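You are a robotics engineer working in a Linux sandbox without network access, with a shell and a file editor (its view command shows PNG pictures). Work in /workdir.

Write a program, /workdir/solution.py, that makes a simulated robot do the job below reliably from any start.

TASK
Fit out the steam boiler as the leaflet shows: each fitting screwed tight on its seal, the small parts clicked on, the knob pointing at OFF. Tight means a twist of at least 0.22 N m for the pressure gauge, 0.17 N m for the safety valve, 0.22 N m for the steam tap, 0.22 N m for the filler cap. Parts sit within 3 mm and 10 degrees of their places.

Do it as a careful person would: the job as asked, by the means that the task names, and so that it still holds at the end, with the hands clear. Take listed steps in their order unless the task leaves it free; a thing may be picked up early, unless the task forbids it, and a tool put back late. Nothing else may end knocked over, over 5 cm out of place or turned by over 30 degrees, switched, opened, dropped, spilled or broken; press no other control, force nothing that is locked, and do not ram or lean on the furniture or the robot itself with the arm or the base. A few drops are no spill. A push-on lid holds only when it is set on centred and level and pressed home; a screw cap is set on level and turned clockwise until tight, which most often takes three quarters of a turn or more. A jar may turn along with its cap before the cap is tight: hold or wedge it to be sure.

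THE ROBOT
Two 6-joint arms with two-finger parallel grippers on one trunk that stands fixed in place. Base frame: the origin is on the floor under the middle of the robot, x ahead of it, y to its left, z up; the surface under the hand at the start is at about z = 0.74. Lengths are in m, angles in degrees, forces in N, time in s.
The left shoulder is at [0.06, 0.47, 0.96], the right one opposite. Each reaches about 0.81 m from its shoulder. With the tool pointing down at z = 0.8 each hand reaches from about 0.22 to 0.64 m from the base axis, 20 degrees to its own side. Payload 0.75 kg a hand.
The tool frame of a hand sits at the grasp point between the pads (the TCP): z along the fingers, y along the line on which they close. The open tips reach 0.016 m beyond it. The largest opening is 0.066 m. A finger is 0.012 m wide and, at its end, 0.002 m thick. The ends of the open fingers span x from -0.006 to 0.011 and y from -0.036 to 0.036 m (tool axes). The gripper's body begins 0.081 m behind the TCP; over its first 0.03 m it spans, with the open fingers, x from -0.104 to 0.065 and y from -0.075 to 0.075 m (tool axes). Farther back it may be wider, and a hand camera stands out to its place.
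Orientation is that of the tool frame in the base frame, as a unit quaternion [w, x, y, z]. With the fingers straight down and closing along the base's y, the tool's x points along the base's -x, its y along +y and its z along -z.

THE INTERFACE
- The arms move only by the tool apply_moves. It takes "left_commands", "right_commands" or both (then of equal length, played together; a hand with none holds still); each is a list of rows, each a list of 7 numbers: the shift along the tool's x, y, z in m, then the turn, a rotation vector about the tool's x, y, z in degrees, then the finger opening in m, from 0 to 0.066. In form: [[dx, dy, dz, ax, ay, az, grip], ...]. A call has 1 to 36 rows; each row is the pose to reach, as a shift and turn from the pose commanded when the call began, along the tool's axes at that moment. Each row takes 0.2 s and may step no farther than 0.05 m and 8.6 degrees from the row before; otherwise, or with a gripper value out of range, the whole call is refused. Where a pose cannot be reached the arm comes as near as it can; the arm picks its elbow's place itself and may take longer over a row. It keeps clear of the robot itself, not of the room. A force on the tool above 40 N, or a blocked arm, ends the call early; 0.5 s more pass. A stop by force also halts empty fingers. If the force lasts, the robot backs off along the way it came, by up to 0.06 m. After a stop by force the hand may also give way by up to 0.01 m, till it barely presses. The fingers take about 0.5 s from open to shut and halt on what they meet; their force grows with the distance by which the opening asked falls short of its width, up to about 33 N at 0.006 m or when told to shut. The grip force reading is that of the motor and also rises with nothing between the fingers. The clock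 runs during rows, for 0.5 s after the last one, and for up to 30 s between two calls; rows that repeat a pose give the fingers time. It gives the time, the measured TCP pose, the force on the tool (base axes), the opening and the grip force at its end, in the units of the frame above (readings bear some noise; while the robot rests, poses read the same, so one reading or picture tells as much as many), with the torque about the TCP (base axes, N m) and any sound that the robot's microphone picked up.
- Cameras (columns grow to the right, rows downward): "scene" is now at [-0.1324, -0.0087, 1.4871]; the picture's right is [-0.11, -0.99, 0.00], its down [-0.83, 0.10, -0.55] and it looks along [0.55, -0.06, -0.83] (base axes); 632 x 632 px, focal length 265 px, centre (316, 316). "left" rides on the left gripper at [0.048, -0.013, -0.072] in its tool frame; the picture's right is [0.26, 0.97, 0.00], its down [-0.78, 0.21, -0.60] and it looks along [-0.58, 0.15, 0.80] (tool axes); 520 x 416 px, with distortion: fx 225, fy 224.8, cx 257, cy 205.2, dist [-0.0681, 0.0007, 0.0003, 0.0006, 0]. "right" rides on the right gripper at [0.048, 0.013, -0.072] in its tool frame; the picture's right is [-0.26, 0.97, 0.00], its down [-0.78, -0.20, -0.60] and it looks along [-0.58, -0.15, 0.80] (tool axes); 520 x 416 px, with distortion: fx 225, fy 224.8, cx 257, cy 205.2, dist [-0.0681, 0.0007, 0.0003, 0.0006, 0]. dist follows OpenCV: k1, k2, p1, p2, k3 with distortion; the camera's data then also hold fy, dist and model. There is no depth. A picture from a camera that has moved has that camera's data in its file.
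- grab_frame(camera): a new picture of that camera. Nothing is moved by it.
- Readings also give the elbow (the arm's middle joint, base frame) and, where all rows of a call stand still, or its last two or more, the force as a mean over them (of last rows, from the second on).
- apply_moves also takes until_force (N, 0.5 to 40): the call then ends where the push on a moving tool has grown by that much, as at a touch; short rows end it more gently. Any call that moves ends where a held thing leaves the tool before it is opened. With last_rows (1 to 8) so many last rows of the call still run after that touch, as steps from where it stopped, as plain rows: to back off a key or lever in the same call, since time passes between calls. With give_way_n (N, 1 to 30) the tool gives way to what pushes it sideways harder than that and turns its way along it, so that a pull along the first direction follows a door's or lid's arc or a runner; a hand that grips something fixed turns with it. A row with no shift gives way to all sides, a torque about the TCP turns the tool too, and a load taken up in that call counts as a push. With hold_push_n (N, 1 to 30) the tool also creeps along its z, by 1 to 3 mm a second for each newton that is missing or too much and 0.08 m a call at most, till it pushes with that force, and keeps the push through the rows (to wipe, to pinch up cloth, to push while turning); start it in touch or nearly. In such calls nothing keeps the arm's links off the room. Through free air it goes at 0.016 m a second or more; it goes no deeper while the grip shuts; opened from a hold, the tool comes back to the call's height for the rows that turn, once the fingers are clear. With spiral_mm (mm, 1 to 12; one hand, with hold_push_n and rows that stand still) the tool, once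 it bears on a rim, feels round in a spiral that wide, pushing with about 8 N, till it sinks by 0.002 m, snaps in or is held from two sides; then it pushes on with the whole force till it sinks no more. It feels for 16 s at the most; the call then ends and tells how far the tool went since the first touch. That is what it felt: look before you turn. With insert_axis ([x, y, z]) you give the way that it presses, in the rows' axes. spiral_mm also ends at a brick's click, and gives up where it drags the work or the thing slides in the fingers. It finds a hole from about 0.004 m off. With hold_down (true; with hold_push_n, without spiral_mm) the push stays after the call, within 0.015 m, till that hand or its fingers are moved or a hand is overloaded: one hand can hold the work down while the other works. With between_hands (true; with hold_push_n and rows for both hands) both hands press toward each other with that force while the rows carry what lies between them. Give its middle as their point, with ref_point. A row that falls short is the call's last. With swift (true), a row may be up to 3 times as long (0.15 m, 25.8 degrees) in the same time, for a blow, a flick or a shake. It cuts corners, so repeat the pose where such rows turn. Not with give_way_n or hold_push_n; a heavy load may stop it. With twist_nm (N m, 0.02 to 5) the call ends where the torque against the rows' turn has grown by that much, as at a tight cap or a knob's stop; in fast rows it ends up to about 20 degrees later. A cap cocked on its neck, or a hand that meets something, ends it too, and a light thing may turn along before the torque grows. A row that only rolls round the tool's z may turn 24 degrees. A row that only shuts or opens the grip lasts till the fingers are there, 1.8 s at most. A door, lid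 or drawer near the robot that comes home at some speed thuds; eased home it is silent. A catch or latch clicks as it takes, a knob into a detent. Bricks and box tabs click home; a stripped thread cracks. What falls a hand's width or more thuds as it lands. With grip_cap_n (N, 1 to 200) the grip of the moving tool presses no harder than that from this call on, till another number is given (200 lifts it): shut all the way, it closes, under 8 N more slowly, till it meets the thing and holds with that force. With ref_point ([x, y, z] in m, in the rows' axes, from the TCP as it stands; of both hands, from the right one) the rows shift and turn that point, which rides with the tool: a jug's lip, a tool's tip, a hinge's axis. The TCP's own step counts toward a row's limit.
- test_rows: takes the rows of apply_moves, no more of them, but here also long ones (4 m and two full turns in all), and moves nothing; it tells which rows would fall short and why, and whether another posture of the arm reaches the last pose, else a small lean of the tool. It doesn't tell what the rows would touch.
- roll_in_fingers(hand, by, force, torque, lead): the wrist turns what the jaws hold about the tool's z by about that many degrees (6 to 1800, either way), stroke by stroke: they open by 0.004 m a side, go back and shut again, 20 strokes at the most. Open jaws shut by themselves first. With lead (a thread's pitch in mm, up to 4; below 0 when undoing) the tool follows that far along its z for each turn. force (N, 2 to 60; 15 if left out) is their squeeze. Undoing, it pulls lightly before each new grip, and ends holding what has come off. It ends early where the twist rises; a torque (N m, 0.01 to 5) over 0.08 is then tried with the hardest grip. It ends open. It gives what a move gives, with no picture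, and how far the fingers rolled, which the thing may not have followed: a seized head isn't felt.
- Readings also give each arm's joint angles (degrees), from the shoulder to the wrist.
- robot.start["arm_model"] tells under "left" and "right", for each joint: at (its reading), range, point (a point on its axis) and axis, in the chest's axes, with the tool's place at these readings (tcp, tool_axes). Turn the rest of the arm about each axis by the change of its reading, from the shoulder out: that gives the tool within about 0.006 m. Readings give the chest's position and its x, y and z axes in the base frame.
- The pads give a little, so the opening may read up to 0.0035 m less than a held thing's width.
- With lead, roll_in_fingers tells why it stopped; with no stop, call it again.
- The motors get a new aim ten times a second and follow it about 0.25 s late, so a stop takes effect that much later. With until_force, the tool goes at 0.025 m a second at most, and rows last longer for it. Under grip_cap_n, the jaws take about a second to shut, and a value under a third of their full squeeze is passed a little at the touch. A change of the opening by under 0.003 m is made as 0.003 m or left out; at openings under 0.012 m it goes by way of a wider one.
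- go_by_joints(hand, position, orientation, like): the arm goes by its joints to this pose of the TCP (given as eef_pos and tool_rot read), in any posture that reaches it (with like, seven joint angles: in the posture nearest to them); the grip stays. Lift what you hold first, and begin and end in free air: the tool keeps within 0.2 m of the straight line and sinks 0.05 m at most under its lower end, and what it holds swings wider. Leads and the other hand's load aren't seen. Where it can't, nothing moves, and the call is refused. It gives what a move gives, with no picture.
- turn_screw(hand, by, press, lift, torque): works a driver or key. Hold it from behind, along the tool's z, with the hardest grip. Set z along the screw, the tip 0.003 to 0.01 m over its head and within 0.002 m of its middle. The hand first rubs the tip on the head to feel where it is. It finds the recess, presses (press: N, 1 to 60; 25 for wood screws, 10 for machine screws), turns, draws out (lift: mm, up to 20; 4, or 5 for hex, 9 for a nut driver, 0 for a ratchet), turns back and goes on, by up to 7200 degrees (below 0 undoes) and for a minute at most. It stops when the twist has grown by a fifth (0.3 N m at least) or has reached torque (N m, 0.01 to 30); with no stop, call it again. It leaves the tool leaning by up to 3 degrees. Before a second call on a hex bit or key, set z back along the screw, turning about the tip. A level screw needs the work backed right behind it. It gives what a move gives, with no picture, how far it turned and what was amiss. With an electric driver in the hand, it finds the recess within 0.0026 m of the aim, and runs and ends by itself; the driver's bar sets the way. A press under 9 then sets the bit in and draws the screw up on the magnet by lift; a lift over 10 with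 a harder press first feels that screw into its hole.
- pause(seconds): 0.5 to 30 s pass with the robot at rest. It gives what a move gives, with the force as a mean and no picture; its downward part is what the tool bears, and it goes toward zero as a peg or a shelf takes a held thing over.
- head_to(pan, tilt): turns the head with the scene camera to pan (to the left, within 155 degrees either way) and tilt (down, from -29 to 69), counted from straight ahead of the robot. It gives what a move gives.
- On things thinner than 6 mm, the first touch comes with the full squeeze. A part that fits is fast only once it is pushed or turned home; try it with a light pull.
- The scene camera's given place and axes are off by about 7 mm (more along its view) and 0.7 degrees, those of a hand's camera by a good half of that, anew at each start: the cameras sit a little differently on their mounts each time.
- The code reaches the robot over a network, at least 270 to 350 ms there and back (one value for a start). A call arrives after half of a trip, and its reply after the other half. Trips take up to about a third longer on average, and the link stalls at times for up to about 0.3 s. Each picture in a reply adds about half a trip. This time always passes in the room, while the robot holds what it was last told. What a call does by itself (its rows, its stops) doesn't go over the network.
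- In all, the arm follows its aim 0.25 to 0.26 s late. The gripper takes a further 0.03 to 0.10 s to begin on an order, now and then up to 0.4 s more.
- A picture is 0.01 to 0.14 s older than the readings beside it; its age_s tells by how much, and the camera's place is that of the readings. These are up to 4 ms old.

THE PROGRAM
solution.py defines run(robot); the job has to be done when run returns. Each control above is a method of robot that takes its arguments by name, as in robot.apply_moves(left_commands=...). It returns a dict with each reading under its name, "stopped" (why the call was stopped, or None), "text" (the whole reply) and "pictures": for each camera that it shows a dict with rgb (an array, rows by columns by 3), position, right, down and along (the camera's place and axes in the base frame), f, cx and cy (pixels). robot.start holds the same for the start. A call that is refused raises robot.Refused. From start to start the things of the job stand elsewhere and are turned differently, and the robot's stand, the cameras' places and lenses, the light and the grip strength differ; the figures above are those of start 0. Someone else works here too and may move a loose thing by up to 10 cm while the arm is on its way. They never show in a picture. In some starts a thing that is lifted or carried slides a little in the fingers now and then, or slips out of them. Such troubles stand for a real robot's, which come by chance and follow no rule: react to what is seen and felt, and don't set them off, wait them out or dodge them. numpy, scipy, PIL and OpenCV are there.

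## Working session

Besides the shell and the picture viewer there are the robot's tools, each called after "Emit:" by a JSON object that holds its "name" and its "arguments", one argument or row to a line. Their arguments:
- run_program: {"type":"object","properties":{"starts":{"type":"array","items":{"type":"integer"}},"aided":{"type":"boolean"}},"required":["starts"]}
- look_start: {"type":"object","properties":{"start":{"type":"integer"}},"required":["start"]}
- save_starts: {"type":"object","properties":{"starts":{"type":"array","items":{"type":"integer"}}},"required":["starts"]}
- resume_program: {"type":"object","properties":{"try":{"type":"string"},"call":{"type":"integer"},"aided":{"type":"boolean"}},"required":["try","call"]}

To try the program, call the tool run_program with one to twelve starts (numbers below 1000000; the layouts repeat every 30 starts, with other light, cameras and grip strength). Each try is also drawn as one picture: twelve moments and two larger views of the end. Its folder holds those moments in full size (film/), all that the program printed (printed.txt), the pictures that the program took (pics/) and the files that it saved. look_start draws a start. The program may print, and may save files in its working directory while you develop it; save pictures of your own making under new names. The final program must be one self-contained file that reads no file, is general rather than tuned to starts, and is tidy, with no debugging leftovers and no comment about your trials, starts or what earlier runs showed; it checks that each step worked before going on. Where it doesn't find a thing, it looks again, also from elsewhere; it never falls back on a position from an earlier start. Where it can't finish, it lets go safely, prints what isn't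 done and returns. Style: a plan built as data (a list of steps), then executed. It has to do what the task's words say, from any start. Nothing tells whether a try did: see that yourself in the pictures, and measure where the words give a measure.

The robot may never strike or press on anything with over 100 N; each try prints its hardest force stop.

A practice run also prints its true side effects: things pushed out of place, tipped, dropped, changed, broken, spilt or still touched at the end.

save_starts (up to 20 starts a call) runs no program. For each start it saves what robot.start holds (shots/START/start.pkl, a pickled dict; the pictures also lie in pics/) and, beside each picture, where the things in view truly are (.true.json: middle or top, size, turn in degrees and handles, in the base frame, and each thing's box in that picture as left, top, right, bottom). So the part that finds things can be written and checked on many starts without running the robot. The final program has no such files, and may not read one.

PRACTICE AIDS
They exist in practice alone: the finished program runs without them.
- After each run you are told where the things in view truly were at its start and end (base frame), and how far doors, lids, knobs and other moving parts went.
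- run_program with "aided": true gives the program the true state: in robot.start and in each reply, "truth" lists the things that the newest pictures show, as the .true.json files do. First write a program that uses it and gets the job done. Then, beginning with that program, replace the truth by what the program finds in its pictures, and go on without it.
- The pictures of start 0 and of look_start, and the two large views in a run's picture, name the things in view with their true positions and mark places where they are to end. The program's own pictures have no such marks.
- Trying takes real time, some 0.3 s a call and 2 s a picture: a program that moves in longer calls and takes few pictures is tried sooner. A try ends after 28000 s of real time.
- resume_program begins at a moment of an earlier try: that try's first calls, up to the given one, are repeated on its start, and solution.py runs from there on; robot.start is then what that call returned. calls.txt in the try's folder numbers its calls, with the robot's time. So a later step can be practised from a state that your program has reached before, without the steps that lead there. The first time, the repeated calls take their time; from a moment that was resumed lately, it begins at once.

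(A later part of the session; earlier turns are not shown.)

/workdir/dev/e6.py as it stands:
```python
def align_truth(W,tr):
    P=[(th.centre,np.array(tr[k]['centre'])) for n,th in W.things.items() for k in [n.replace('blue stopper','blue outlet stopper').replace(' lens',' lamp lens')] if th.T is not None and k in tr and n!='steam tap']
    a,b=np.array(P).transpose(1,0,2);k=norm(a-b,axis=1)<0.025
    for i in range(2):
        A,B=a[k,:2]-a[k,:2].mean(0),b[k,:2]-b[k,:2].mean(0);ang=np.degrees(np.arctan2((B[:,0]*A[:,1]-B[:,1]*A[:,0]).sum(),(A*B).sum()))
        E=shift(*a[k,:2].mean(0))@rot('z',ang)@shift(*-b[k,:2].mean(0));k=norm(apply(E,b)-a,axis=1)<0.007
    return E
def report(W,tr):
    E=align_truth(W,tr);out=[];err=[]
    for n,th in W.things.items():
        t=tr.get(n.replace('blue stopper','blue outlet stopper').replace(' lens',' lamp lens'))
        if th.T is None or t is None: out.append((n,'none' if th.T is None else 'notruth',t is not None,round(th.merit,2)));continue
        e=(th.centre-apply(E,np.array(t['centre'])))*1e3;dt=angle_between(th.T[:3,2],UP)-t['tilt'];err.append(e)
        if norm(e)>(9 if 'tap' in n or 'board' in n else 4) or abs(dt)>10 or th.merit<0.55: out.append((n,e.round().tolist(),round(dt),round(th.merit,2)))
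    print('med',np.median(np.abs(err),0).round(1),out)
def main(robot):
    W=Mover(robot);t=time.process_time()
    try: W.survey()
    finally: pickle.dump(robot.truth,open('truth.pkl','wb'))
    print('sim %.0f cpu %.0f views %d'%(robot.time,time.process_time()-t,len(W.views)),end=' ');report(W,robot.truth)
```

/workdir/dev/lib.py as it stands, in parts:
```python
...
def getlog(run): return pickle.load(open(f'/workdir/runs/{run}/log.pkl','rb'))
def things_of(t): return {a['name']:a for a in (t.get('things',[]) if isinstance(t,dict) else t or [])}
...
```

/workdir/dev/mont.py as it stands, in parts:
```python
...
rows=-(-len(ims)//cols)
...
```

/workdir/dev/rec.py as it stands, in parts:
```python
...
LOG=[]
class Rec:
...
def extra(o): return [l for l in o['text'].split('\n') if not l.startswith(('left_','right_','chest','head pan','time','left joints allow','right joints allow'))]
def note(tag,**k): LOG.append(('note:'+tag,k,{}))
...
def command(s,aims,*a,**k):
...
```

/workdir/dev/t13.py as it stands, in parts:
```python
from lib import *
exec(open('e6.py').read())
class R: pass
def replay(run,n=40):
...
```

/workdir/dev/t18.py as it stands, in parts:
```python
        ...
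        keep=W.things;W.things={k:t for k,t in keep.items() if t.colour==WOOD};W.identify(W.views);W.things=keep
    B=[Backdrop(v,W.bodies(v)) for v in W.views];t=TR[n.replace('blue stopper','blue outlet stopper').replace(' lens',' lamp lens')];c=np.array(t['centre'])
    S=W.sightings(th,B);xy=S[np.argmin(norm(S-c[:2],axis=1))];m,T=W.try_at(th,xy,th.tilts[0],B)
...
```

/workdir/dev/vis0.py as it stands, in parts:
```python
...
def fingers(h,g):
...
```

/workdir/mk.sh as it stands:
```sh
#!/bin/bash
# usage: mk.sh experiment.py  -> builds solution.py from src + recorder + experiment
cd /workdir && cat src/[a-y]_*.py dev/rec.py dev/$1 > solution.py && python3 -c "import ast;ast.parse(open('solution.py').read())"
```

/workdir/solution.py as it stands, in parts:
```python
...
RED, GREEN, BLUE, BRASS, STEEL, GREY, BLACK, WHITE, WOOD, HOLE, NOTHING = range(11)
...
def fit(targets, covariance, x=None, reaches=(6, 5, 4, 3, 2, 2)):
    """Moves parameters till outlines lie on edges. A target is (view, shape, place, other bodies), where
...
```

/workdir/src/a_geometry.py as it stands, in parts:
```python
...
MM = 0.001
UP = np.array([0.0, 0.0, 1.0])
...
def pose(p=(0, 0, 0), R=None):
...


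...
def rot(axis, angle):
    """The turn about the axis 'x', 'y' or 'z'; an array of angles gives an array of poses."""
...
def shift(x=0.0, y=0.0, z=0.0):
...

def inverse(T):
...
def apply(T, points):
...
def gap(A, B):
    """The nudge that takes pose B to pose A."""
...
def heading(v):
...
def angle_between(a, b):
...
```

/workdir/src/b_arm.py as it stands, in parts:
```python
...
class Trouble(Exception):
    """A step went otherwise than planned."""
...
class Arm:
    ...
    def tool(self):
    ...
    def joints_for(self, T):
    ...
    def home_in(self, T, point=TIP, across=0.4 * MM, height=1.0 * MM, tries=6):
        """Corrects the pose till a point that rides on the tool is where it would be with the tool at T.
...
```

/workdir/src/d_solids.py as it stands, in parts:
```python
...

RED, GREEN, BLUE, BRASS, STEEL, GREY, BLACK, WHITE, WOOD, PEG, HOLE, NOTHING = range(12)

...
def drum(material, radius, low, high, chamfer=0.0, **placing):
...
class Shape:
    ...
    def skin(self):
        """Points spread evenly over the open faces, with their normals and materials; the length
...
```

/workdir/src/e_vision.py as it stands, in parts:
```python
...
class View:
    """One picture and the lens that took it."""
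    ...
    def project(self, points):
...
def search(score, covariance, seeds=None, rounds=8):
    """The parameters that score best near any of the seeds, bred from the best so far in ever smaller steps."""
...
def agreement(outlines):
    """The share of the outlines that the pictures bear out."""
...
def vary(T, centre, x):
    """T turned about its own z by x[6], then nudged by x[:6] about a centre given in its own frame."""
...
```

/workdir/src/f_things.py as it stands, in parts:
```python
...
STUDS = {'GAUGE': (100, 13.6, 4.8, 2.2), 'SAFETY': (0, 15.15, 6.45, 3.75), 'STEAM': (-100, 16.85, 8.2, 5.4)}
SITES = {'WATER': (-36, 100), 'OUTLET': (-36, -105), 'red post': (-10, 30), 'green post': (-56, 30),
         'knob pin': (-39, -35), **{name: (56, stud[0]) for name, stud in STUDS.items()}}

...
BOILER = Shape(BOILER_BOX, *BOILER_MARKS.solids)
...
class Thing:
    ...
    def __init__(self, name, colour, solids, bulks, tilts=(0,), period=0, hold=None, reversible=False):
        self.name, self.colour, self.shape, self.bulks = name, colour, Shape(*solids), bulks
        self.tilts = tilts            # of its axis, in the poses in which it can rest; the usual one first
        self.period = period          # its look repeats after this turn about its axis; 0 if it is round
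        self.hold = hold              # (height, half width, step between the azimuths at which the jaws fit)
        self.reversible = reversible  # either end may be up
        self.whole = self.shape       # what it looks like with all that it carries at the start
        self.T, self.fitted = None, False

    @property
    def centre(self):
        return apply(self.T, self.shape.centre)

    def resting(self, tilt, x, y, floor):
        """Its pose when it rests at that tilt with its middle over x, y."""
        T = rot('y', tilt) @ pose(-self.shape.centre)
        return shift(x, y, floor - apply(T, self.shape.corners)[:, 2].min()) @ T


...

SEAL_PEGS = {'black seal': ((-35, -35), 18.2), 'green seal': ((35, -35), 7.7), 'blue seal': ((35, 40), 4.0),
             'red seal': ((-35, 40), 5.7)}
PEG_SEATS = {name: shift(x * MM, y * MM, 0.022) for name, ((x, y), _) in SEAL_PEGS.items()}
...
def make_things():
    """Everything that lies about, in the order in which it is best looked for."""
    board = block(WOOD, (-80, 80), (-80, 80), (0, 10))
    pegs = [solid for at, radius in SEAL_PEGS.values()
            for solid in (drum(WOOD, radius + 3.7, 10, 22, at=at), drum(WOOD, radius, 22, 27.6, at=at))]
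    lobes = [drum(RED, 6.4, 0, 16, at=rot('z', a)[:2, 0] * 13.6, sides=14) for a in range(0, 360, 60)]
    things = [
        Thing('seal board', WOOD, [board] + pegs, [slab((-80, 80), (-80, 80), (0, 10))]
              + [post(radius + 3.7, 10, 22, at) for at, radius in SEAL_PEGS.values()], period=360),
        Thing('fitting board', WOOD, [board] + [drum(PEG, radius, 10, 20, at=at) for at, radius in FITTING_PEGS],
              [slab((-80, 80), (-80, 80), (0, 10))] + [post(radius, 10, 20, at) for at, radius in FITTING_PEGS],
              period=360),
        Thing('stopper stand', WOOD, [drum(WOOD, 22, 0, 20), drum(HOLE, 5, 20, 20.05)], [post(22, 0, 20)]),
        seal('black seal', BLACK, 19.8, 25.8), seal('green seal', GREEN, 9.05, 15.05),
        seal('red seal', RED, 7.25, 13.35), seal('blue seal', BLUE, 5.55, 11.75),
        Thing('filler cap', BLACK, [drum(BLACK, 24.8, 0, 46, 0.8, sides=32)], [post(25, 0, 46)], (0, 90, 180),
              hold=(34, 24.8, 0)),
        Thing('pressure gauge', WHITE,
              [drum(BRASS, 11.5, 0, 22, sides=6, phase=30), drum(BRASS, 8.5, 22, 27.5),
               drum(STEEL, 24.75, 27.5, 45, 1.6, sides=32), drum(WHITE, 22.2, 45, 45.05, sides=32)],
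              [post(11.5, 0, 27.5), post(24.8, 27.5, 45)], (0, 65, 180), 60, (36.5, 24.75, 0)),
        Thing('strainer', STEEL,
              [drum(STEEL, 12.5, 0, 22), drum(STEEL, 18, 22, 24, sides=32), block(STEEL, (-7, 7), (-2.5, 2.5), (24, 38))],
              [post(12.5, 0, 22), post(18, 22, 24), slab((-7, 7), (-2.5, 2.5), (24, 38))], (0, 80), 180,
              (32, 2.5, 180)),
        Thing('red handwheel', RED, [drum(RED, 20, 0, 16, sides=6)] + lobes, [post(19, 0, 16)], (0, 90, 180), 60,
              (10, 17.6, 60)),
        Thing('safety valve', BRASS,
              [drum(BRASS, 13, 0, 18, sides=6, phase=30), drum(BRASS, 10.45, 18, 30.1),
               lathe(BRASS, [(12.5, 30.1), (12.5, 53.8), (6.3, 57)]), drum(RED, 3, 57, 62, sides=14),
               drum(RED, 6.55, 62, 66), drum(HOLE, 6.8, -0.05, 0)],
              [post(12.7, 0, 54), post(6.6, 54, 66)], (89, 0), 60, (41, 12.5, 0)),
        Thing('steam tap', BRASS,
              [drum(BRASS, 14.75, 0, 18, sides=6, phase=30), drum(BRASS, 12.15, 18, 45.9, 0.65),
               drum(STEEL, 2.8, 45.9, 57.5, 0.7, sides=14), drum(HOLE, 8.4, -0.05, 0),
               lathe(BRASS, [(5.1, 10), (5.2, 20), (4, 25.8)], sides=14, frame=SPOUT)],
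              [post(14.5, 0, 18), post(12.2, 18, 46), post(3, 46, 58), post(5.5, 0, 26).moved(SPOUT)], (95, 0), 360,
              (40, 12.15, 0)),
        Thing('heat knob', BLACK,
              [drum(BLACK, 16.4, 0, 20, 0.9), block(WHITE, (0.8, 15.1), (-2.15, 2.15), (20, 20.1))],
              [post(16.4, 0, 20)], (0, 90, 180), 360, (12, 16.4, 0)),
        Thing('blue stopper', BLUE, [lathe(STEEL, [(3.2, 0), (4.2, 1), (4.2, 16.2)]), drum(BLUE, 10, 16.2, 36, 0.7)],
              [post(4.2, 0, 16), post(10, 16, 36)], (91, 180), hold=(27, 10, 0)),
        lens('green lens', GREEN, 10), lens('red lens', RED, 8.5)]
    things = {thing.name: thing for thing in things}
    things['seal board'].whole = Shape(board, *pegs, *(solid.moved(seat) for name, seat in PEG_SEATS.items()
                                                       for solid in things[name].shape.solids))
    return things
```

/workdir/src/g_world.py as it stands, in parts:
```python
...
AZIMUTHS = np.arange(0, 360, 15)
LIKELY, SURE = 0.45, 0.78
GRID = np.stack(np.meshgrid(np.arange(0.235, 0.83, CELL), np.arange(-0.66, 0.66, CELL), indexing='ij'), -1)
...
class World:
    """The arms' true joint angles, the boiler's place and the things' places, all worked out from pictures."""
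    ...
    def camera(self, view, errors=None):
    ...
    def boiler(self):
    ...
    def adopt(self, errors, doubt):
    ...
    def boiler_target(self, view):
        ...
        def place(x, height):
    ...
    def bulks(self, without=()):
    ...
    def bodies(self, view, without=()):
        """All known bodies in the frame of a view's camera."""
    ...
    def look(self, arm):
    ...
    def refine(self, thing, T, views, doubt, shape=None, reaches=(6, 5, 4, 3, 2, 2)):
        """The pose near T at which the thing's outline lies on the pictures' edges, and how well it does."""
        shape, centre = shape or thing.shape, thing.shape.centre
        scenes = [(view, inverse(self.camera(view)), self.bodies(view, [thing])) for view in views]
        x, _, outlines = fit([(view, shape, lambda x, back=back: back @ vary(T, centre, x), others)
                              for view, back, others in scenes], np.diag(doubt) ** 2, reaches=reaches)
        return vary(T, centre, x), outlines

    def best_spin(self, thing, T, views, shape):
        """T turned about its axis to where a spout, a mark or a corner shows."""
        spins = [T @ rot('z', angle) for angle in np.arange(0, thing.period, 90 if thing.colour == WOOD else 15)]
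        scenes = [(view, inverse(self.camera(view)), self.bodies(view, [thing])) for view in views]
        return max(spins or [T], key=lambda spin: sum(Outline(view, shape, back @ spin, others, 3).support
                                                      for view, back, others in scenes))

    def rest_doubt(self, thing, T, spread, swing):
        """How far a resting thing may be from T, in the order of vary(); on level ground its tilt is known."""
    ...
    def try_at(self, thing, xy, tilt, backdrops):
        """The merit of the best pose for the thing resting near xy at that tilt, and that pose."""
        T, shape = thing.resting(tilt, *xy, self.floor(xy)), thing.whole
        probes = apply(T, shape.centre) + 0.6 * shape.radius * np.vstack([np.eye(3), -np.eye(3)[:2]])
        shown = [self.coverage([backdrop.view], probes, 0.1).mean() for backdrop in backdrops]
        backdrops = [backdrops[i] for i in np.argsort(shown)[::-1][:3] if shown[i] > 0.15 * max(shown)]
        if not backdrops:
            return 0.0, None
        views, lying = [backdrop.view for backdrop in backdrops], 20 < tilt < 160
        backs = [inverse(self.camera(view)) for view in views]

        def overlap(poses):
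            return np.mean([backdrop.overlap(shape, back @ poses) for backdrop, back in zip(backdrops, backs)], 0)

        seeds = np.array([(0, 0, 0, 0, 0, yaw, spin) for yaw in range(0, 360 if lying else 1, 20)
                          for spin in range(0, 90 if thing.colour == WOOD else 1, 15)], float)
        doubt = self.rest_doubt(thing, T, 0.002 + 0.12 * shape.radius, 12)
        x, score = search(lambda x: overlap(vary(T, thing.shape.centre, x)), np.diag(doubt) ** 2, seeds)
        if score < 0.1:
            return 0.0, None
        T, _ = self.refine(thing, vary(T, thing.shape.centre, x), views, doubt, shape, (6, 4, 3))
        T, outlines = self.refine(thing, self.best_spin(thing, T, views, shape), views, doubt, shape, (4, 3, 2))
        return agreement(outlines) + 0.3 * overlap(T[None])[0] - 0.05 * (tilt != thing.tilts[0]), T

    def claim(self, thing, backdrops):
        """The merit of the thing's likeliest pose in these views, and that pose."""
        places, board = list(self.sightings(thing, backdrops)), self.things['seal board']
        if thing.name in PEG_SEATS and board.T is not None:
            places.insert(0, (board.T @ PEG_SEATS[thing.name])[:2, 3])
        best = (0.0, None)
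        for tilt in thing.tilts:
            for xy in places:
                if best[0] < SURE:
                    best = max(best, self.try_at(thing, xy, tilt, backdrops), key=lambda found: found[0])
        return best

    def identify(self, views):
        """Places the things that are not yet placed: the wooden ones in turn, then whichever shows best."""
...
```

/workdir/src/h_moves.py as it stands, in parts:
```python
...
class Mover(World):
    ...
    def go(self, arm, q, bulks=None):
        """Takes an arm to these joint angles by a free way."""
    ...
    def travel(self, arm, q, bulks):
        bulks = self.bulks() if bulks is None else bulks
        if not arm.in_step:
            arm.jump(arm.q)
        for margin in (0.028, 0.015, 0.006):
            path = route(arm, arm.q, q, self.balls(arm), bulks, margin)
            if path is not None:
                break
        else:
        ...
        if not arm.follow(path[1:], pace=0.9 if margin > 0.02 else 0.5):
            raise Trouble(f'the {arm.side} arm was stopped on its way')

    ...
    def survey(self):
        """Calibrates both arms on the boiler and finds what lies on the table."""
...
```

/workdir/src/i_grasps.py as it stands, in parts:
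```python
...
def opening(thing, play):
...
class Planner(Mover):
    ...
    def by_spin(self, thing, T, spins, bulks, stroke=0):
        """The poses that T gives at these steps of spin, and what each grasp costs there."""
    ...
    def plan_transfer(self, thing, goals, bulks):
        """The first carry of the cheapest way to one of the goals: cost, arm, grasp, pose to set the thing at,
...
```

View /workdir/dev/m.png

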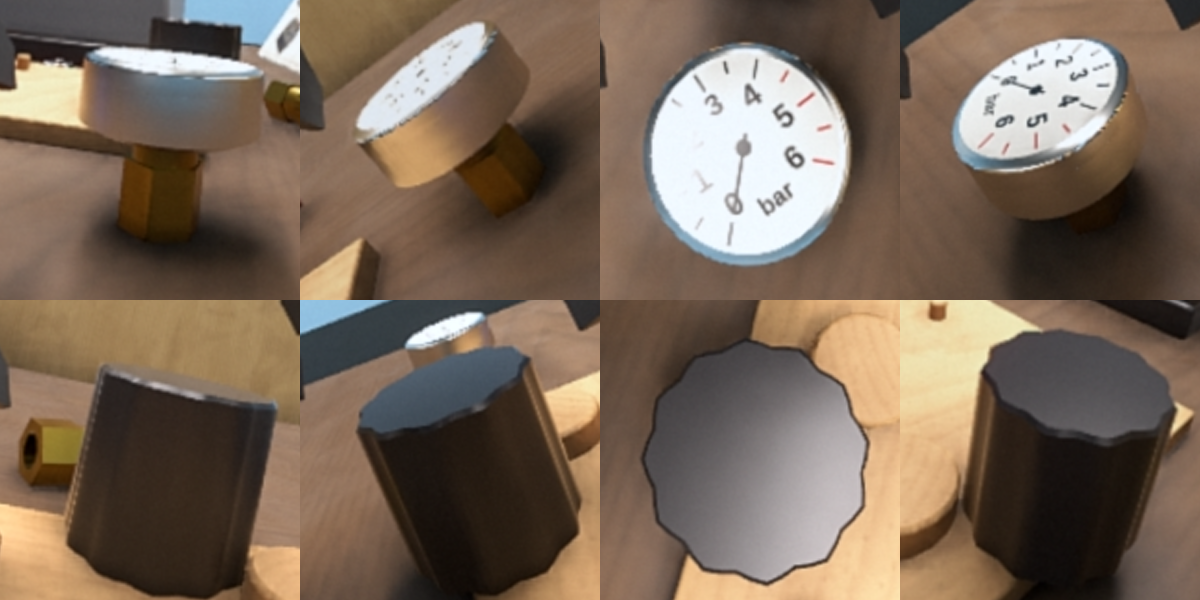

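```bash
cd /workdir; cat > dev/sub.py <<'EOF'
def sub(f,a,b,n=1):
    f='/workdir/src/'+[x for x in __import__('os').listdir('/workdir/src') if x.startswith(f+'_')][0] if len(f)==1 else f
    s=open(f).read();assert a in s,(f,a);assert n==0 or s.count(a)==n,(f,a,s.count(a));open(f,'w').write(s.replace(a,b))
EOF
cd dev; python3 - <<'EOF'
from sub import sub
sub('d',"WOOD, PEG, HOLE","WOOD, VAGUE, HOLE");sub('d',"< PEG)","< VAGUE)");sub('e',"PEG: 0","VAGUE: 0");sub('f',"drum(PEG,","drum(VAGUE,")
sub('f',"drum(STEEL, 24.75, 27.5, 45, 1.6, sides=32), drum(WHITE, 22.2, 45, 45.05, sides=32)","drum(VAGUE, 24.75, 27.5, 45, 1.6, sides=32), drum(WHITE, 22.4, 45, 45.05, sides=32)")
sub('f',"drum(BLACK, 24.8, 0, 46, 0.8, sides=32)","drum(BLACK, 24.6, 0, 46, 0.8, sides=32)")
sub('f',"""        self.T, self.fitted = None, False

    @property
    def centre(self):
        return apply(self.T, self.shape.centre)
""","""        self.middle = UP * self.shape.skin[0][self.shape.skin[2] == colour, 2].mean()
        self.T, self.fitted = None, False

    @property
    def centre(self):
        return apply(self.T, self.middle)
""")
sub('f',"T = rot('y', tilt) @ pose(-self.shape.centre)","T = rot('y', tilt) @ pose(-self.middle)")
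sub('f',"""        return shift(x, y, floor - apply(T, self.shape.corners)[:, 2].min()) @ T""","""        return shift(x, y, floor - apply(T, self.shape.corners)[:, 2].min()) @ T""")
s=open('../src/g_world.py').read()
a=s.index("        seeds = np.array([(0, 0, 0, 0, 0, yaw, spin)");b=s.index("    def claim(")
s=s[:a]+'''        yaws, spins = range(0, 360 if lying else 1, 20), range(0, thing.period or 1, 90 if lying else 15)
        seeds = np.array([(0, 0, 0, 0, 0, yaw, spin) for yaw in yaws for spin in spins], float)
        doubt = self.rest_doubt(thing, T, 0.002 + 0.12 * shape.radius, 12)
        x, score = search(lambda x: overlap(vary(T, thing.middle, x)), np.diag(doubt) ** 2, seeds)
        best = (0.0, None)
        for flip in (0, 180)[:1 + lying]:
            if score > 0.1 and best[0] < SURE:
                found, _ = self.refine(thing, vary(T, thing.middle, x + flip * np.eye(7)[5]), views, doubt, shape, (6, 4))
                found = self.best_spin(thing, found, views, shape)
                found, outlines = self.refine(thing, found, views, doubt, shape, (4, 3, 2))
                merit = agreement(outlines) + 0.3 * overlap(found[None])[0] - 0.05 * (tilt != thing.tilts[0])
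                best = max(best, (merit, found), key=lambda claim: claim[0])
        return best

'''+s[b:]
s=s.replace("thing.shape.centre","thing.middle").replace("LIKELY, SURE = 0.45, 0.78","LIKELY, SURE = 0.38, 0.72")
s=s.replace("90 if thing.colour == WOOD else 15)]","90 if thing.colour == WOOD else 20)]")
open('../src/g_world.py','w').write(s)
sub('e6.py',"e=(th.centre-","e=(apply(th.T,th.shape.centre)-");sub('e6.py',"P=[(th.centre,","P=[(apply(th.T,th.shape.centre),");sub('e6.py',"round(th.merit,2)","round(float(th.merit),2)",0)
EOF
(python3 t13.py 012_start0 012_start1 012_start2 012_start3 012_start6 > a.txt &  python3 t13.py 012_start8 012_start9 012_start10 012_start11 > b.txt; wait); cat a.txt b.txt
```

```text
012_start0 7 21 med [0.5 0.6 1.1] [('steam tap', [5.0, 0.0, 7.0], 3, 0.45)]
012_start1 6 20 med [0.6 0.3 1. ] [('steam tap', [2.0, -4.0, -3.0], 2, 0.41)]
012_start2 6 22 med [0.4 0.7 1.4] [('fitting board', 'none', True, 0.21), ('pressure gauge', [1.0, 1.0, -4.0], 0, 0.54), ('green lens', [-0.0, -0.0, -1.0], 0, 0.49)]
012_start3 6 16 med [0.3 1.2 1.1] []
012_start6 6 25 med [0.3 0.6 1.3] [('filler cap', [-0.0, -1.0, -2.0], -5, 0.54)]
012_start8 7 18 med [0.3 0.5 1.7] [('filler cap', [1.0, 0.0, -4.0], -2, 0.56), ('pressure gauge', [-2.0, 0.0, -3.0], 0, 0.45)]
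012_start9 6 23 med [0.6 0.8 1.2] []
012_start10 6 25 med [0.4 1.  1.7] [('filler cap', [0.0, 1.0, -6.0], 0, 0.55), ('pressure gauge', [-0.0, -3.0, -2.0], 0, 0.52), ('steam tap', [-4.0, 1.0, 6.0], 0, 0.39)]
012_start11 6 26 med [0.5 0.9 1.6] [('blue seal', [-0.0, -4.0, -2.0], 0, 0.79), ('pressure gauge', [1.0, 2.0, -2.0], 0, 0.49), ('steam tap', [-1.0, 1.0, -1.0], 1, 0.54)]
```

```bash
cd /workdir; cat > src/j_hands.py <<'EOF'


# ---------------------------------------------------------------------------- taking and setting down


def above(T, height):
    return pose(UP * height) @ T


def unspun(T, like):
    """T turned about its own axis to be as near as it can to another pose."""
    return T @ rot('z', heading(T[:3, :3].T @ like[:3, 0]))


class Handler(Planner):
    """Takes things, carries them and sets them down, looking before and after."""

    def set_grip(self, arm, width, force=200):
        arm.grip = width
        arm.command([arm.aim], wait=1, grip_cap_n=force)

    def confirm(self, thing, views):
        """Refits a resting thing to close views of it."""
        doubt = self.rest_doubt(thing, thing.T, 0.003, 4) * [1, 1, 1, 1.5, 1.5, 1, 1]
        T, outlines = self.refine(thing, thing.T, views, doubt, reaches=(9, 7, 5, 3, 2, 2))
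        self.report('confirm', thing, T, views, outlines)
        if agreement(outlines) < 0.25:
            raise Trouble(f'the {thing.name} is not where it was')
        thing.T = T

    def take(self, arm, thing, grasp):
        planned, views = thing.T, []
        arm.grip = opening(thing, 0.007)
        self.go(arm, arm.joints_for(above(planned @ grasp, HOVER)))
        for height in (0.014, 0):
            views.append(self.look(arm))
            self.confirm(thing, views)
            target = (thing.T if thing.hold[2] else unspun(thing.T, planned)) @ grasp
            self.slide(arm, above(target, height))
        arm.home_in(target, PINCH, across=0.8 * MM, height=0.8 * MM)
        self.set_grip(arm, 0, thing.squeeze)
        if abs(arm.width + 0.001 - 2 * thing.hold[1] * MM) > 0.005:
            raise Trouble(f'the fingers missed the {thing.name}')
        in_hand = inverse(arm.tool) @ thing.T
        arm.held, arm.in_hand = thing, shift(y=-apply(in_hand, UP * thing.hold[0] * MM)[1]) @ in_hand
        self.slide(arm, above(arm.tool, HOVER))
        self.check_hand(arm, self.look(arm))

    def slide(self, arm, T, pace=0.3):
        if not arm.slide(T, pace=pace):
            raise Trouble(f'the {arm.side} arm was stopped')

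    def check_hand(self, arm, view):
        """Measures how the held thing sits between the fingers."""
        thing, back, guess = arm.held, inverse(arm.mount), arm.in_hand
        pinch, doubt = apply(inverse(guess), PINCH), np.array([2 * MM, 0.5 * MM, 2 * MM, 1.5, 5, 1.5, 4])
        target = (view, thing.shape, lambda x: back @ vary(guess, pinch, x), self.bodies(view, [thing]))
        x, _, outlines = fit([target], np.diag(doubt) ** 2, reaches=(9, 7, 5, 3, 2, 2))
        self.report('hand', thing, arm.tool @ vary(guess, pinch, x), [view], outlines)
        if agreement(outlines) < 0.2:
            raise Trouble(f'the {thing.name} is not seen in the hand')
        arm.in_hand = view.in_hand = vary(guess, pinch, x)

    def let_go(self, arm, play=0.004):
        thing = arm.held
        thing.T, arm.held = arm.tool @ arm.in_hand, None
        self.set_grip(arm, opening(thing, play), thing.squeeze)
        self.slide(arm, above(arm.tool, HOVER))

    def set_down(self, arm, place):
        """Sets the held thing on the table."""
        tip = apply(arm.in_hand, arm.held.middle)
        self.go(arm, arm.joints_for(above(place @ inverse(arm.in_hand), HOVER)))
        self.check_hand(arm, self.look(arm))
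        target = place @ inverse(arm.in_hand)
        self.slide(arm, above(target, 0.004))
        arm.home_in(above(target, 0.003), tip, across=2 * MM)
        self.slide(arm, above(target, -0.001), 0.1)
        thing = arm.held
        self.let_go(arm)
        thing.T = place
        self.confirm(thing, [self.look(arm)])

    def boiler_seen(self, view, site):
        """The boiler's pose as this one view shows it, which holds for small moves of that arm."""
        guess, back, centre = self.boiler, inverse(self.camera(view)), np.r_[SITES[site], 0] * MM
        doubt = np.array([1.5 * MM] * 3 + [0.5] * 3 + [0.01])
        target = (view, BOILER, lambda x: back @ vary(guess, centre, x), self.boiler_target(view)[3])
        x, _, outlines = fit([target], np.diag(doubt) ** 2, reaches=(5, 3, 2, 2))
        self.report('boiler', None, x, [view], outlines)
        return vary(guess, centre, x)

    def line_up(self, arm, site, seat, entry):
        """Brings the held thing upright over a site, its lower end just above the entry; returns the tool pose
        at which it would sit on its seat, given in the boiler's frame."""
        clear = entry - seat[2, 3]
        self.go(arm, arm.joints_for(above(self.boiler @ seat @ inverse(arm.in_hand), clear + 0.02)))
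        for height in (0.006, 0.003):
            view = self.look(arm)
            self.check_hand(arm, view)
            seated = self.boiler_seen(view, site) @ seat @ inverse(arm.in_hand)
            self.slide(arm, above(seated, clear + height), 0.15)
        arm.home_in(above(seated, clear + 0.002), arm.in_hand[:3, 3], height=1.5 * MM)
        return seated
EOF
cd dev; python3 - <<'EOF'
from sub import sub
sub('f',"hold=None, reversible=False):","hold=None, squeeze=12, reversible=False):")
sub('f',"        self.reversible = reversible","        self.squeeze = squeeze        # N, with which it is carried\n        self.reversible = reversible")
sub('f',"hold=(2, outer, 0),\n                 reversible","hold=(2, outer, 0),\n                 squeeze=4, reversible")
EOF
cat >> rec.py <<'EOF'
TN=lambda n:n.replace('blue stopper','blue outlet stopper').replace(' lens',' lamp lens')
def ncalls(): return sum(1 for n,_,_ in LOG if not n.startswith('note') and n!='start')+Rec.base
Rec.base=0
def save(W,tag):
    d=dict(errors=W.errors,doubt=W.doubt,boiler_guess=W.boiler_guess,leaflet=W.leaflet,call=ncalls(),truth=W.robot.truth,
        things={n:(t.T,t.fitted) for n,t in W.things.items()},arms={s:(a.aim,a.in_step,a.lean,a.grip,a.held and a.held.name,a.in_hand) for s,a in W.arms.items()},
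        first={s:(dict(rgb=v.rgb,f=v.focal[0],fy=v.focal[1],cx=v.middle[0],cy=v.middle[1],dist=v.distortion),v.past_fingers) for s,v in W.first_views.items()})
    pickle.dump(d,open('ck_%s.pkl'%tag,'wb'));print('ck',tag,d['call'])
def load(W,path):
    d=pickle.load(open('/workdir/runs/%s/ck_%s.pkl'%tuple(path.split(':')),'rb'));W.adopt(d['errors'],d['doubt']);W.boiler_guess,W.leaflet=d['boiler_guess'],d['leaflet'];Rec.base=d['call']
    if hasattr(W.robot,'truth'): W.robot.truth={**d['truth'],**W.robot.truth}
    for n,(T,f) in d['things'].items(): W.things[n].T,W.things[n].fitted=T,f
    for s,a in W.arms.items(): a.aim,a.in_step,a.lean,a.grip,h,a.in_hand=d['arms'][s];a.held=W.things.get(h)
    for s,(p,m) in d['first'].items(): W.first_views[s]=View(p);W.first_views[s].past_fingers=m
NREP=[0]
def _report(W,kind,th,T,views,outs):
    v=views[-1];o=outs[-1];NREP[0]+=1
    note('fit',kind=kind,name=th and th.name,T=T,agree=agreement(outs),k=NREP[0],errors=W.errors,boiler=W.boiler,q=W.arms[v.side].q,side=v.side,in_hand=W.arms[v.side].in_hand)
    if th is None: s='%s'%(T[:6]*[1e3,1e3,1e3,1,1,1]).round(1)
    else:
        old=th.T if kind=='confirm' else W.arms[v.side].tool@W.arms[v.side].in_hand
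        g=gap(T@pose(th.middle),old@pose(th.middle));t=W.robot.truth.get(TN(th.name),{})
        s='%s d=%s tilt %.1f (%s)'%(th.name,(g*[1e3,1e3,1e3,1,1,1]).round(1),angle_between(T[:3,2],UP),t.get('tilt'))
    if VERBOSE: print(' #%d %s %.2f %s'%(NREP[0],kind,agreement(outs),s))
    if th is not None and o.count and VERBOSE:
        uv=v.project(o.points);a,b=uv.min(0),uv.max(0);m=(a+b)/2;k=150/(max((b-a).max(),30)*.8)
        im=cv2.warpAffine(v.rgb[:,:,::-1].copy(),np.array([[k,0,150-k*m[0]],[0,k,150-k*m[1]]]),(300,300),flags=cv2.INTER_CUBIC)
        for p,g in zip(uv,o.weight*(np.abs(o.offset)<.8)): cv2.circle(im,tuple(((p-m)*k+150).round().astype(int)),1,(255,255,0) if g>.25 else (255,0,255),-1)
        im=np.ascontiguousarray(im[::-1,::-1]);cv2.putText(im,'%d %s %.2f'%(NREP[0],kind,agreement(outs)),(3,14),0,.5,(255,255,255),1);cv2.imwrite('fit%03d.jpg'%NREP[0],im)
VERBOSE=True
World.report=_report
EOF
cat > e7.py <<'EOF'
def st(arm,tag): print(' ',tag,'t%.0f w %.1f g %.1f F'%(arm.robot.time,arm.width*1e3,arm.squeeze),arm.force.round(0),[l for l in extra(arm.reply) if l.strip()][:3])
def goals_for(W,th,site,z,stroke=0):
    seat=shift(*np.array(SITES[site])*MM,z*MM)
    return W.by_spin(th,W.boiler@seat,range(24),W.bulks([th]),stroke)
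def fetch(W,th,site,z,stroke=0):
    for _ in range(3):
        t=time.process_time();cost,arm,grasp,place,final=W.plan_transfer(th,goals_for(W,th,site,z,stroke),W.bulks([th]))
        print(th.name,'cost %.1f'%cost,arm.side,'final',final,'tilts %.0f %.0f'%(angle_between((th.T@grasp)[:3,2],-UP),angle_between((place@grasp)[:3,2],-UP)),'cpu %.1f'%(time.process_time()-t))
        W.take(arm,th,grasp);st(arm,'taken')
        if final: return arm,inverse(W.boiler)@place
        W.set_down(arm,place)
def main(robot):
    W=Handler(robot);W.survey();save(W,'survey')
    for n,site,entry in (('black seal','WATER',31),('green seal','STEAM',23),('red seal','SAFETY',23),('blue seal','GAUGE',23)):
        th=W.things[n];arm,seat=fetch(W,th,site,9)
        seated=W.line_up(arm,site,seat,entry*MM);print('  off',(gap(arm.tool@arm.in_hand,seated@arm.in_hand)*[1e3,1e3,1e3,1,1,1]).round(1));st(arm,'lined')
        W.slide(arm,above(seated,0.002),0.1);print('  off',(gap(arm.tool@arm.in_hand,seated@arm.in_hand)*[1e3,1e3,1e3,1,1,1]).round(1));st(arm,'down');W.look(arm)
        W.let_go(arm);th.T=W.boiler@shift(z=-0.0044)@seat;W.confirm(th,[W.look(arm)]);th.fitted=True
    save(W,'seals')
EOF
cat > t20.py <<'EOF'
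from t13 import *
exec(open('e7.py').read().split('def main')[0])
import t13;t13.Mover=Handler
W,TR=replay('012_start'+sys.argv[1]);W.identify(W.views)
for n,site,z,s in (('black seal','WATER',9,0),('green seal','STEAM',9,0),('red seal','SAFETY',9,0),('blue seal','GAUGE',9,0),('strainer','WATER',9,0),('filler cap','WATER',9,3),('safety valve','SAFETY',9,3),('steam tap','STEAM',9,3),('pressure gauge','GAUGE',9,3),('red handwheel','STEAM',55,0),('green lens','green post',0,0),('red lens','red post',0,0),('blue stopper','OUTLET',4,0),('heat knob','knob pin',0,0)):
    th=W.things[n];t=time.process_time();g=goals_for(W,th,site,z,s);cost,arm,grasp,place,final=W.plan_transfer(th,g,W.bulks([th]))
    print(th.name,th.centre,'cost %.1f'%cost,arm.side,'final',final,'tilts %.0f %.0f'%(angle_between((th.T@grasp)[:3,2],-UP),angle_between((place@grasp)[:3,2],-UP)),place[:3,3],'cpu %.1f'%(time.process_time()-t))
    th.T=g[0][0]
EOF
python3 t20.py 0; python3 t20.py 1
```

```text
black seal [0.49 0.28 0.76] cost 0.7 left final True tilts 0 0 [0.4  0.1  0.85] cpu 0.3
green seal [0.52 0.34 0.76] cost 2.6 left final True tilts 45 45 [ 0.49 -0.1   0.85] cpu 0.2
red seal [0.42 0.32 0.76] cost 1.5 left final True tilts 22 23 [0.49 0.   0.85] cpu 0.2
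blue seal [0.45 0.38 0.76] cost 1.0 left final True tilts 7 8 [0.49 0.1  0.85] cpu 0.2
strainer [0.29 0.23 0.76] cost 0.8 left final True tilts 0 0 [0.4  0.1  0.85] cpu 0.2
filler cap [ 0.57 -0.31  0.77] cost 1.1 right final True tilts 35 38 [0.4  0.1  0.85] cpu 0.3
safety valve [ 0.64 -0.29  0.75] cost 5.1 right final False tilts 18 1 [ 0.48 -0.53  0.75] cpu 1.1
steam tap [ 0.3  -0.4   0.76] cost 1.9 right final True tilts 47 52 [ 0.49 -0.1   0.85] cpu 0.1
pressure gauge [ 0.57 -0.43  0.78] cost 2.3 right final False tilts 7 7 [0.27 0.06 0.74] cpu 1.7
red handwheel [ 0.37 -0.26  0.75] cost 0.8 right final True tilts 7 7 [ 0.49 -0.1   0.89] cpu 0.2
green lens [ 0.32 -0.01  0.75] cost 0.5 left final True tilts 7 8 [0.38 0.03 0.84] cpu 0.3
red lens [0.6  0.04 0.75] cost inf left final True tilts 135 135 [0.43 0.03 0.84] cpu 1.1
blue stopper [ 0.39 -0.47  0.75] cost 2.5 right final True tilts 38 52 [ 0.4  -0.1   0.84] cpu 0.2
heat knob [ 0.69 -0.18  0.75] cost 2.1 right final True tilts 37 38 [ 0.4  -0.03  0.84] cpu 0.2
black seal [0.6  0.37 0.76] cost 0.7 left final True tilts 7 7 [0.46 0.15 0.85] cpu 0.2
green seal [0.59 0.44 0.76] cost 2.7 left final True tilts 45 45 [ 0.55 -0.06  0.85] cpu 0.1
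red seal [0.52 0.37 0.76] cost 1.7 left final True tilts 22 22 [0.55 0.04 0.85] cpu 0.2
blue seal [0.52 0.44 0.76] cost 1.1 left final True tilts 7 7 [0.55 0.14 0.85] cpu 0.2
strainer [0.42 0.48 0.75] cost 0.8 left final True tilts 0 0 [0.46 0.15 0.85] cpu 0.2
filler cap [ 0.46 -0.18  0.76] cost 2.3 right final False tilts 0 0 [0.27 0.01 0.74] cpu 1.5
safety valve [ 0.55 -0.34  0.76] cost 2.1 right final True tilts 37 52 [0.55 0.04 0.85] cpu 0.1
steam tap [ 0.63 -0.06  0.76] cost inf left final True tilts 126 135 [ 0.55 -0.06  0.85] cpu 1.4
pressure gauge [ 0.33 -0.07  0.78] cost 0.4 left final True tilts 15 15 [0.55 0.14 0.85] cpu 0.2
red handwheel [0.37 0.02 0.75] cost 1.8 right final True tilts 23 22 [ 0.55 -0.06  0.89] cpu 0.1
green lens [0.35 0.13 0.75] cost 0.5 left final True tilts 0 0 [0.44 0.08 0.84] cpu 0.3
red lens [0.41 0.27 0.75] cost 0.6 left final True tilts 7 7 [0.49 0.07 0.84] cpu 0.3
blue stopper [ 0.36 -0.36  0.75] cost 2.0 right final True tilts 46 45 [ 0.46 -0.06  0.84] cpu 0.2
heat knob [ 0.59 -0.41  0.75] cost 0.6 right final True tilts 15 15 [0.46 0.01 0.84] cpu 0.2
```

```bash
cd /workdir; ./mk.sh e7.py; wc -l solution.py
```

```text
1546 solution.py
```

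Emit:
{"name": "run_program", "arguments": {
  "starts": [0],
  "aided": true
}}

```text
start 0: the program ran to its end; ended at 179 s after 66 calls; force stops 0; side effects: none; picture: runs/013_start0/film.png
truly, at the start (base frame, m): blue seal middle [0.454, 0.379, 0.764], turned -118.0 degrees; red seal middle [0.421, 0.317, 0.764], turned -118.0 degrees; green seal middle [0.52, 0.344, 0.764], turned -118.0 degrees; black seal middle [0.487, 0.282, 0.764], turned -118.0 degrees; strainer middle [0.291, 0.23, 0.759], turned 105.0 degrees; pressure gauge middle [0.568, -0.437, 0.762], turned 49.0 degrees; safety valve middle [0.642, -0.297, 0.753], turned 118.0 degrees; steam tap middle [0.306, -0.402, 0.751], turned 27.0 degrees; filler cap middle [0.57, -0.311, 0.773], turned 96.0 degrees; red handwheel middle [0.374, -0.261, 0.748], turned -95.0 degrees; green lamp lens middle [0.317, -0.006, 0.748], turned -40.0 degrees; heat knob middle [0.69, -0.181, 0.75], turned -176.0 degrees; blue outlet stopper middle [0.388, -0.465, 0.75], turned -123.0 degrees; stopper stand middle [0.305, -0.205, 0.75], turned -90.0 degrees; seal board middle [0.473, 0.329, 0.754], turned -118.0 degrees
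truly, at the end (base frame, m): blue seal middle [0.454, 0.379, 0.764], turned -118.0 degrees; red seal middle [0.421, 0.317, 0.764], turned -118.0 degrees; green seal middle [0.52, 0.344, 0.764], turned -118.0 degrees; black seal middle [0.489, 0.29, 0.764], turned -96.0 degrees; strainer middle [0.291, 0.23, 0.759], turned 105.0 degrees; pressure gauge middle [0.568, -0.437, 0.762], turned 49.0 degrees; safety valve middle [0.642, -0.297, 0.753], turned 118.0 degrees; steam tap middle [0.306, -0.402, 0.751], turned 27.0 degrees; filler cap middle [0.57, -0.311, 0.773], turned 96.0 degrees; red handwheel middle [0.374, -0.261, 0.748], turned -95.0 degrees; red lamp lens middle [0.598, 0.043, 0.748], turned 179.0 degrees; green lamp lens middle [0.317, -0.006, 0.748], turned -40.0 degrees; heat knob middle [0.69, -0.181, 0.75], turned -176.0 degrees; blue outlet stopper middle [0.388, -0.465, 0.75], turned -123.0 degrees; seal board middle [0.473, 0.329, 0.754], turned -118.0 degrees; leaflet middle [0.787, 0.07, 0.873], turned -85.0 degrees
ck survey 52
black seal cost 0.7 left final True tilts 0 0 cpu 0.2
 #1 confirm 0.65 black seal d=[-0.4  0.2  0.2  0.1  0.   2.7] tilt 0.1 (0)
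 #2 confirm 0.65 black seal d=[-0.  -0.  -0.2  0.1  0.1 -1.1] tilt 0.3 (0)
!! apply_moves 178.5 stopped in row 5 (left hand): the held thing left the tool; the commanded pose is now the measured one ['stopped in row 5 (left hand): the held thing left the tool; the commanded pose is now the measured one']
Traceback (most recent call last):
  File "solution.py", line 1494, in run
    try: main(Rec(robot))
         ~~~~^^^^^^^^^^^^
  File "solution.py", line 1542, in main
    th=W.things[n];arm,seat=fetch(W,th,site,9)
                            ~~~~~^^^^^^^^^^^^^
  File "solution.py", line 1536, in fetch
    W.take(arm,th,grasp);st(arm,'taken')
    ~~~~~~^^^^^^^^^^^^^^
  File "solution.py", line 1408, in take
    self.slide(arm, above(arm.tool, HOVER))
    ~~~~~~~~~~^^^^^^^^^^^^^^^^^^^^^^^^^^^^^
  File "solution.py", line 1413, in slide
    raise Trouble(f'the {arm.side} arm was stopped')
<run_path>.Trouble: the left arm was stopped
```

```bash
cd /workdir/dev; cat > show.py <<'EOF'
from lib import *
run=sys.argv[1];LOG=getlog(run);a=int(sys.argv[2]);b=int(sys.argv[3]) if len(sys.argv)>3 else 10**6;k=int(os.environ.get('BASE',0));names=os.environ.get('TH','').split(',')
for n,kw,o in LOG:
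    if n.startswith('note') or n=='start': continue
    k+=1
    if not a<=k<=b: continue
    h='left' if 'left_commands' in kw or kw.get('hand')=='left' or kw.get('camera')=='left' else 'right';rows=kw.get(h+'_commands',[])
    s='%d %s %s t%.1f '%(k,n[:5],h[0],o.get('time',0))
    if rows: s+='rows %d last %s %s '%(len(rows),(np.array(rows[-1])*[1e3,1e3,1e3,1,1,1,1e3]).round(1),{x:y for x,y in kw.items() if 'commands' not in x})
    if h+'_eef_pos' in o: s+='p %s w %.1f g %.1f F %s M %s '%((np.array(o[h+'_eef_pos'])*1e3).round(1),o[h+'_gripper_width']*1e3,o[h+'_grasp_force'],np.round(o[h+'_contact_force']),np.round(o[h+'_ft_torque'],2))
    s+=' '.join(l for l in o['text'].split('\n') if l.strip() and not l.startswith(('left_','right_','chest','head pan','time','left joints','right joints','picture')) and n!='grab_frame')
    t=things_of(o.get('truth'))
    for x in names:
        if x in t: s+=' |%s %s yaw %s tilt %s'%(x[:6],t[x]['centre'],t[x]['yaw'],t[x]['tilt'])
    print(s[:420])
EOF
TH="black seal" python3 show.py 013_start0 57; ls ../runs/013_start0 ../runs/013_start0/film; cat mont.py
```

```text
57 grab_ l t0.0  |black  [0.487, 0.282, 0.764] yaw -118.0 tilt 0
58 apply l t166.2 rows 1 last [ 0.1  2.2 12.1 -0.2 -0.  -0.3 65.6] {} p [486.2 279.  775.9] w 66.1 g 0.0 F [-10.   6.   4.] M [0.08 0.41 0.  ]  |black  [0.487, 0.282, 0.764] yaw -118.0 tilt 0
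59 apply l t167.2 rows 1 last [-1.4  1.8 -1.8 -0.4 -0.4 -0.3 65.6] {} p [487.  278.4 775.5] w 66.1 g 0.2 F [-13.   7.   5.] M [ 0.18  0.37 -0.09]  |black  [0.487, 0.282, 0.764] yaw -118.0 tilt 0
60 apply l t168.3 rows 1 last [-0.8  1.2 -2.4 -0.2 -0.1  0.2 65.6] {} p [488.8 277.4 776.8] w 66.1 g 0.1 F [-12.   6.   3.] M [ 0.02  0.03 -0.07]  |black  [0.487, 0.282, 0.764] yaw -118.0 tilt 0
61 apply l t169.5 rows 1 last [ 0.9 -1.8 -0.7  0.7  0.2  0.1 65.6] {} p [488.4 276.4 778.3] w 66.1 g 0.2 F [-9.  3.  3.] M [ 0.03 -0.06  0.  ]  |black  [0.487, 0.282, 0.764] yaw -118.0 tilt 0
62 apply l t170.6 rows 1 last [ 4.1 -4.   3.4  0.6  0.4 -0.2 65.6] {} p [485.9 277.9 776.1] w 66.1 g 0.0 F [ 6. -3.  2.] M [-0.01  0.3   0.05]  |black  [0.487, 0.282, 0.764] yaw -118.0 tilt 0
63 apply l t171.7 rows 1 last [-0.6  4.  -2.8 -0.5 -0.2 -0.2 65.6] {} p [486.2 280.  775.9] w 66.1 g 0.0 F [-14.   5.   2.] M [-0.11 -0.41  0.  ]  |black  [0.487, 0.282, 0.764] yaw -118.0 tilt 0
64 apply l t172.7 rows 1 last [-3.3  2.6 -1.8 -1.  -0.2  0.4 65.6] {} p [488.  279.1 776.4] w 66.1 g 0.0 F [-8.  4.  2.] M [0.1  0.42 0.03]  |black  [0.487, 0.282, 0.764] yaw -118.0 tilt 0
65 apply l t175.7 rows 2 last [ 0.  0.  0. -0.  0. -0.  0.] {'grip_cap_n': 4} p [489.2 278.7 776.6] w 51.1 g 3.7 F [-7.  4.  3.] M [ 0.18  0.35 -0.04]  |black  [0.49, 0.282, 0.764] yaw -117.0 tilt 0
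66 apply l t178.5 rows 5 last [ -4.    3.6 -53.6  -1.2  -0.7   0.3   0. ] {} p [489.7 277.  816.4] w 26.6 g 0.1 F [ 9. -4.  1.] M [ 0.18  0.31 -0.04] stopped in row 5 (left hand): the held thing left the tool; the commanded pose is now the measured one |black  [0.489, 0.29, 0.764] yaw -96.0 tilt 29
../runs/013_start0:
calls.txt
ck_survey.pkl
film
film.png
fit001.jpg
fit002.jpg
log.pkl
pics
printed.txt
solution.py

../runs/013_start0/film:
00_0s.png
01_13s.png
02_33s.png
03_46s.png
04_58s.png
05_73s.png
06_79s.png
07_95s.png
08_114s.png
09_130s.png
10_168s.png
11_179s.png
import sys,cv2,numpy as np
# usage: mont.py out scale cols rot files...
out=sys.argv[1];sc=float(sys.argv[2]);cols=int(sys.argv[3]);rot=int(sys.argv[4]);ims=[]
for f in sys.argv[5:]:
    crop=None
    if '@' in f: f,c=f.split('@');crop=[int(x) for x in c.split(',')]
    im=cv2.imread(f)
    if crop: im=im[crop[1]:crop[3],crop[0]:crop[2]]
    if rot: im=im[::-1,::-1]
    im=cv2.resize(im,None,fx=sc,fy=sc,interpolation=cv2.INTER_CUBIC if sc>=1 else cv2.INTER_AREA)
    cv2.putText(im,f.split('/')[-1][:-4],(2,12),0,0.45,(0,255,255),1)
    ims.append(im)
H=max(i.shape[0] for i in ims);W=max(i.shape[1] for i in ims)
rows=-(-len(ims)//cols)
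M=np.zeros((rows*H,cols*W,3),np.uint8)
for k,i in enumerate(ims): M[k//cols*H:k//cols*H+i.shape[0],k%cols*W:k%cols*W+i.shape[1]]=i
cv2.imwrite(out,M)
```

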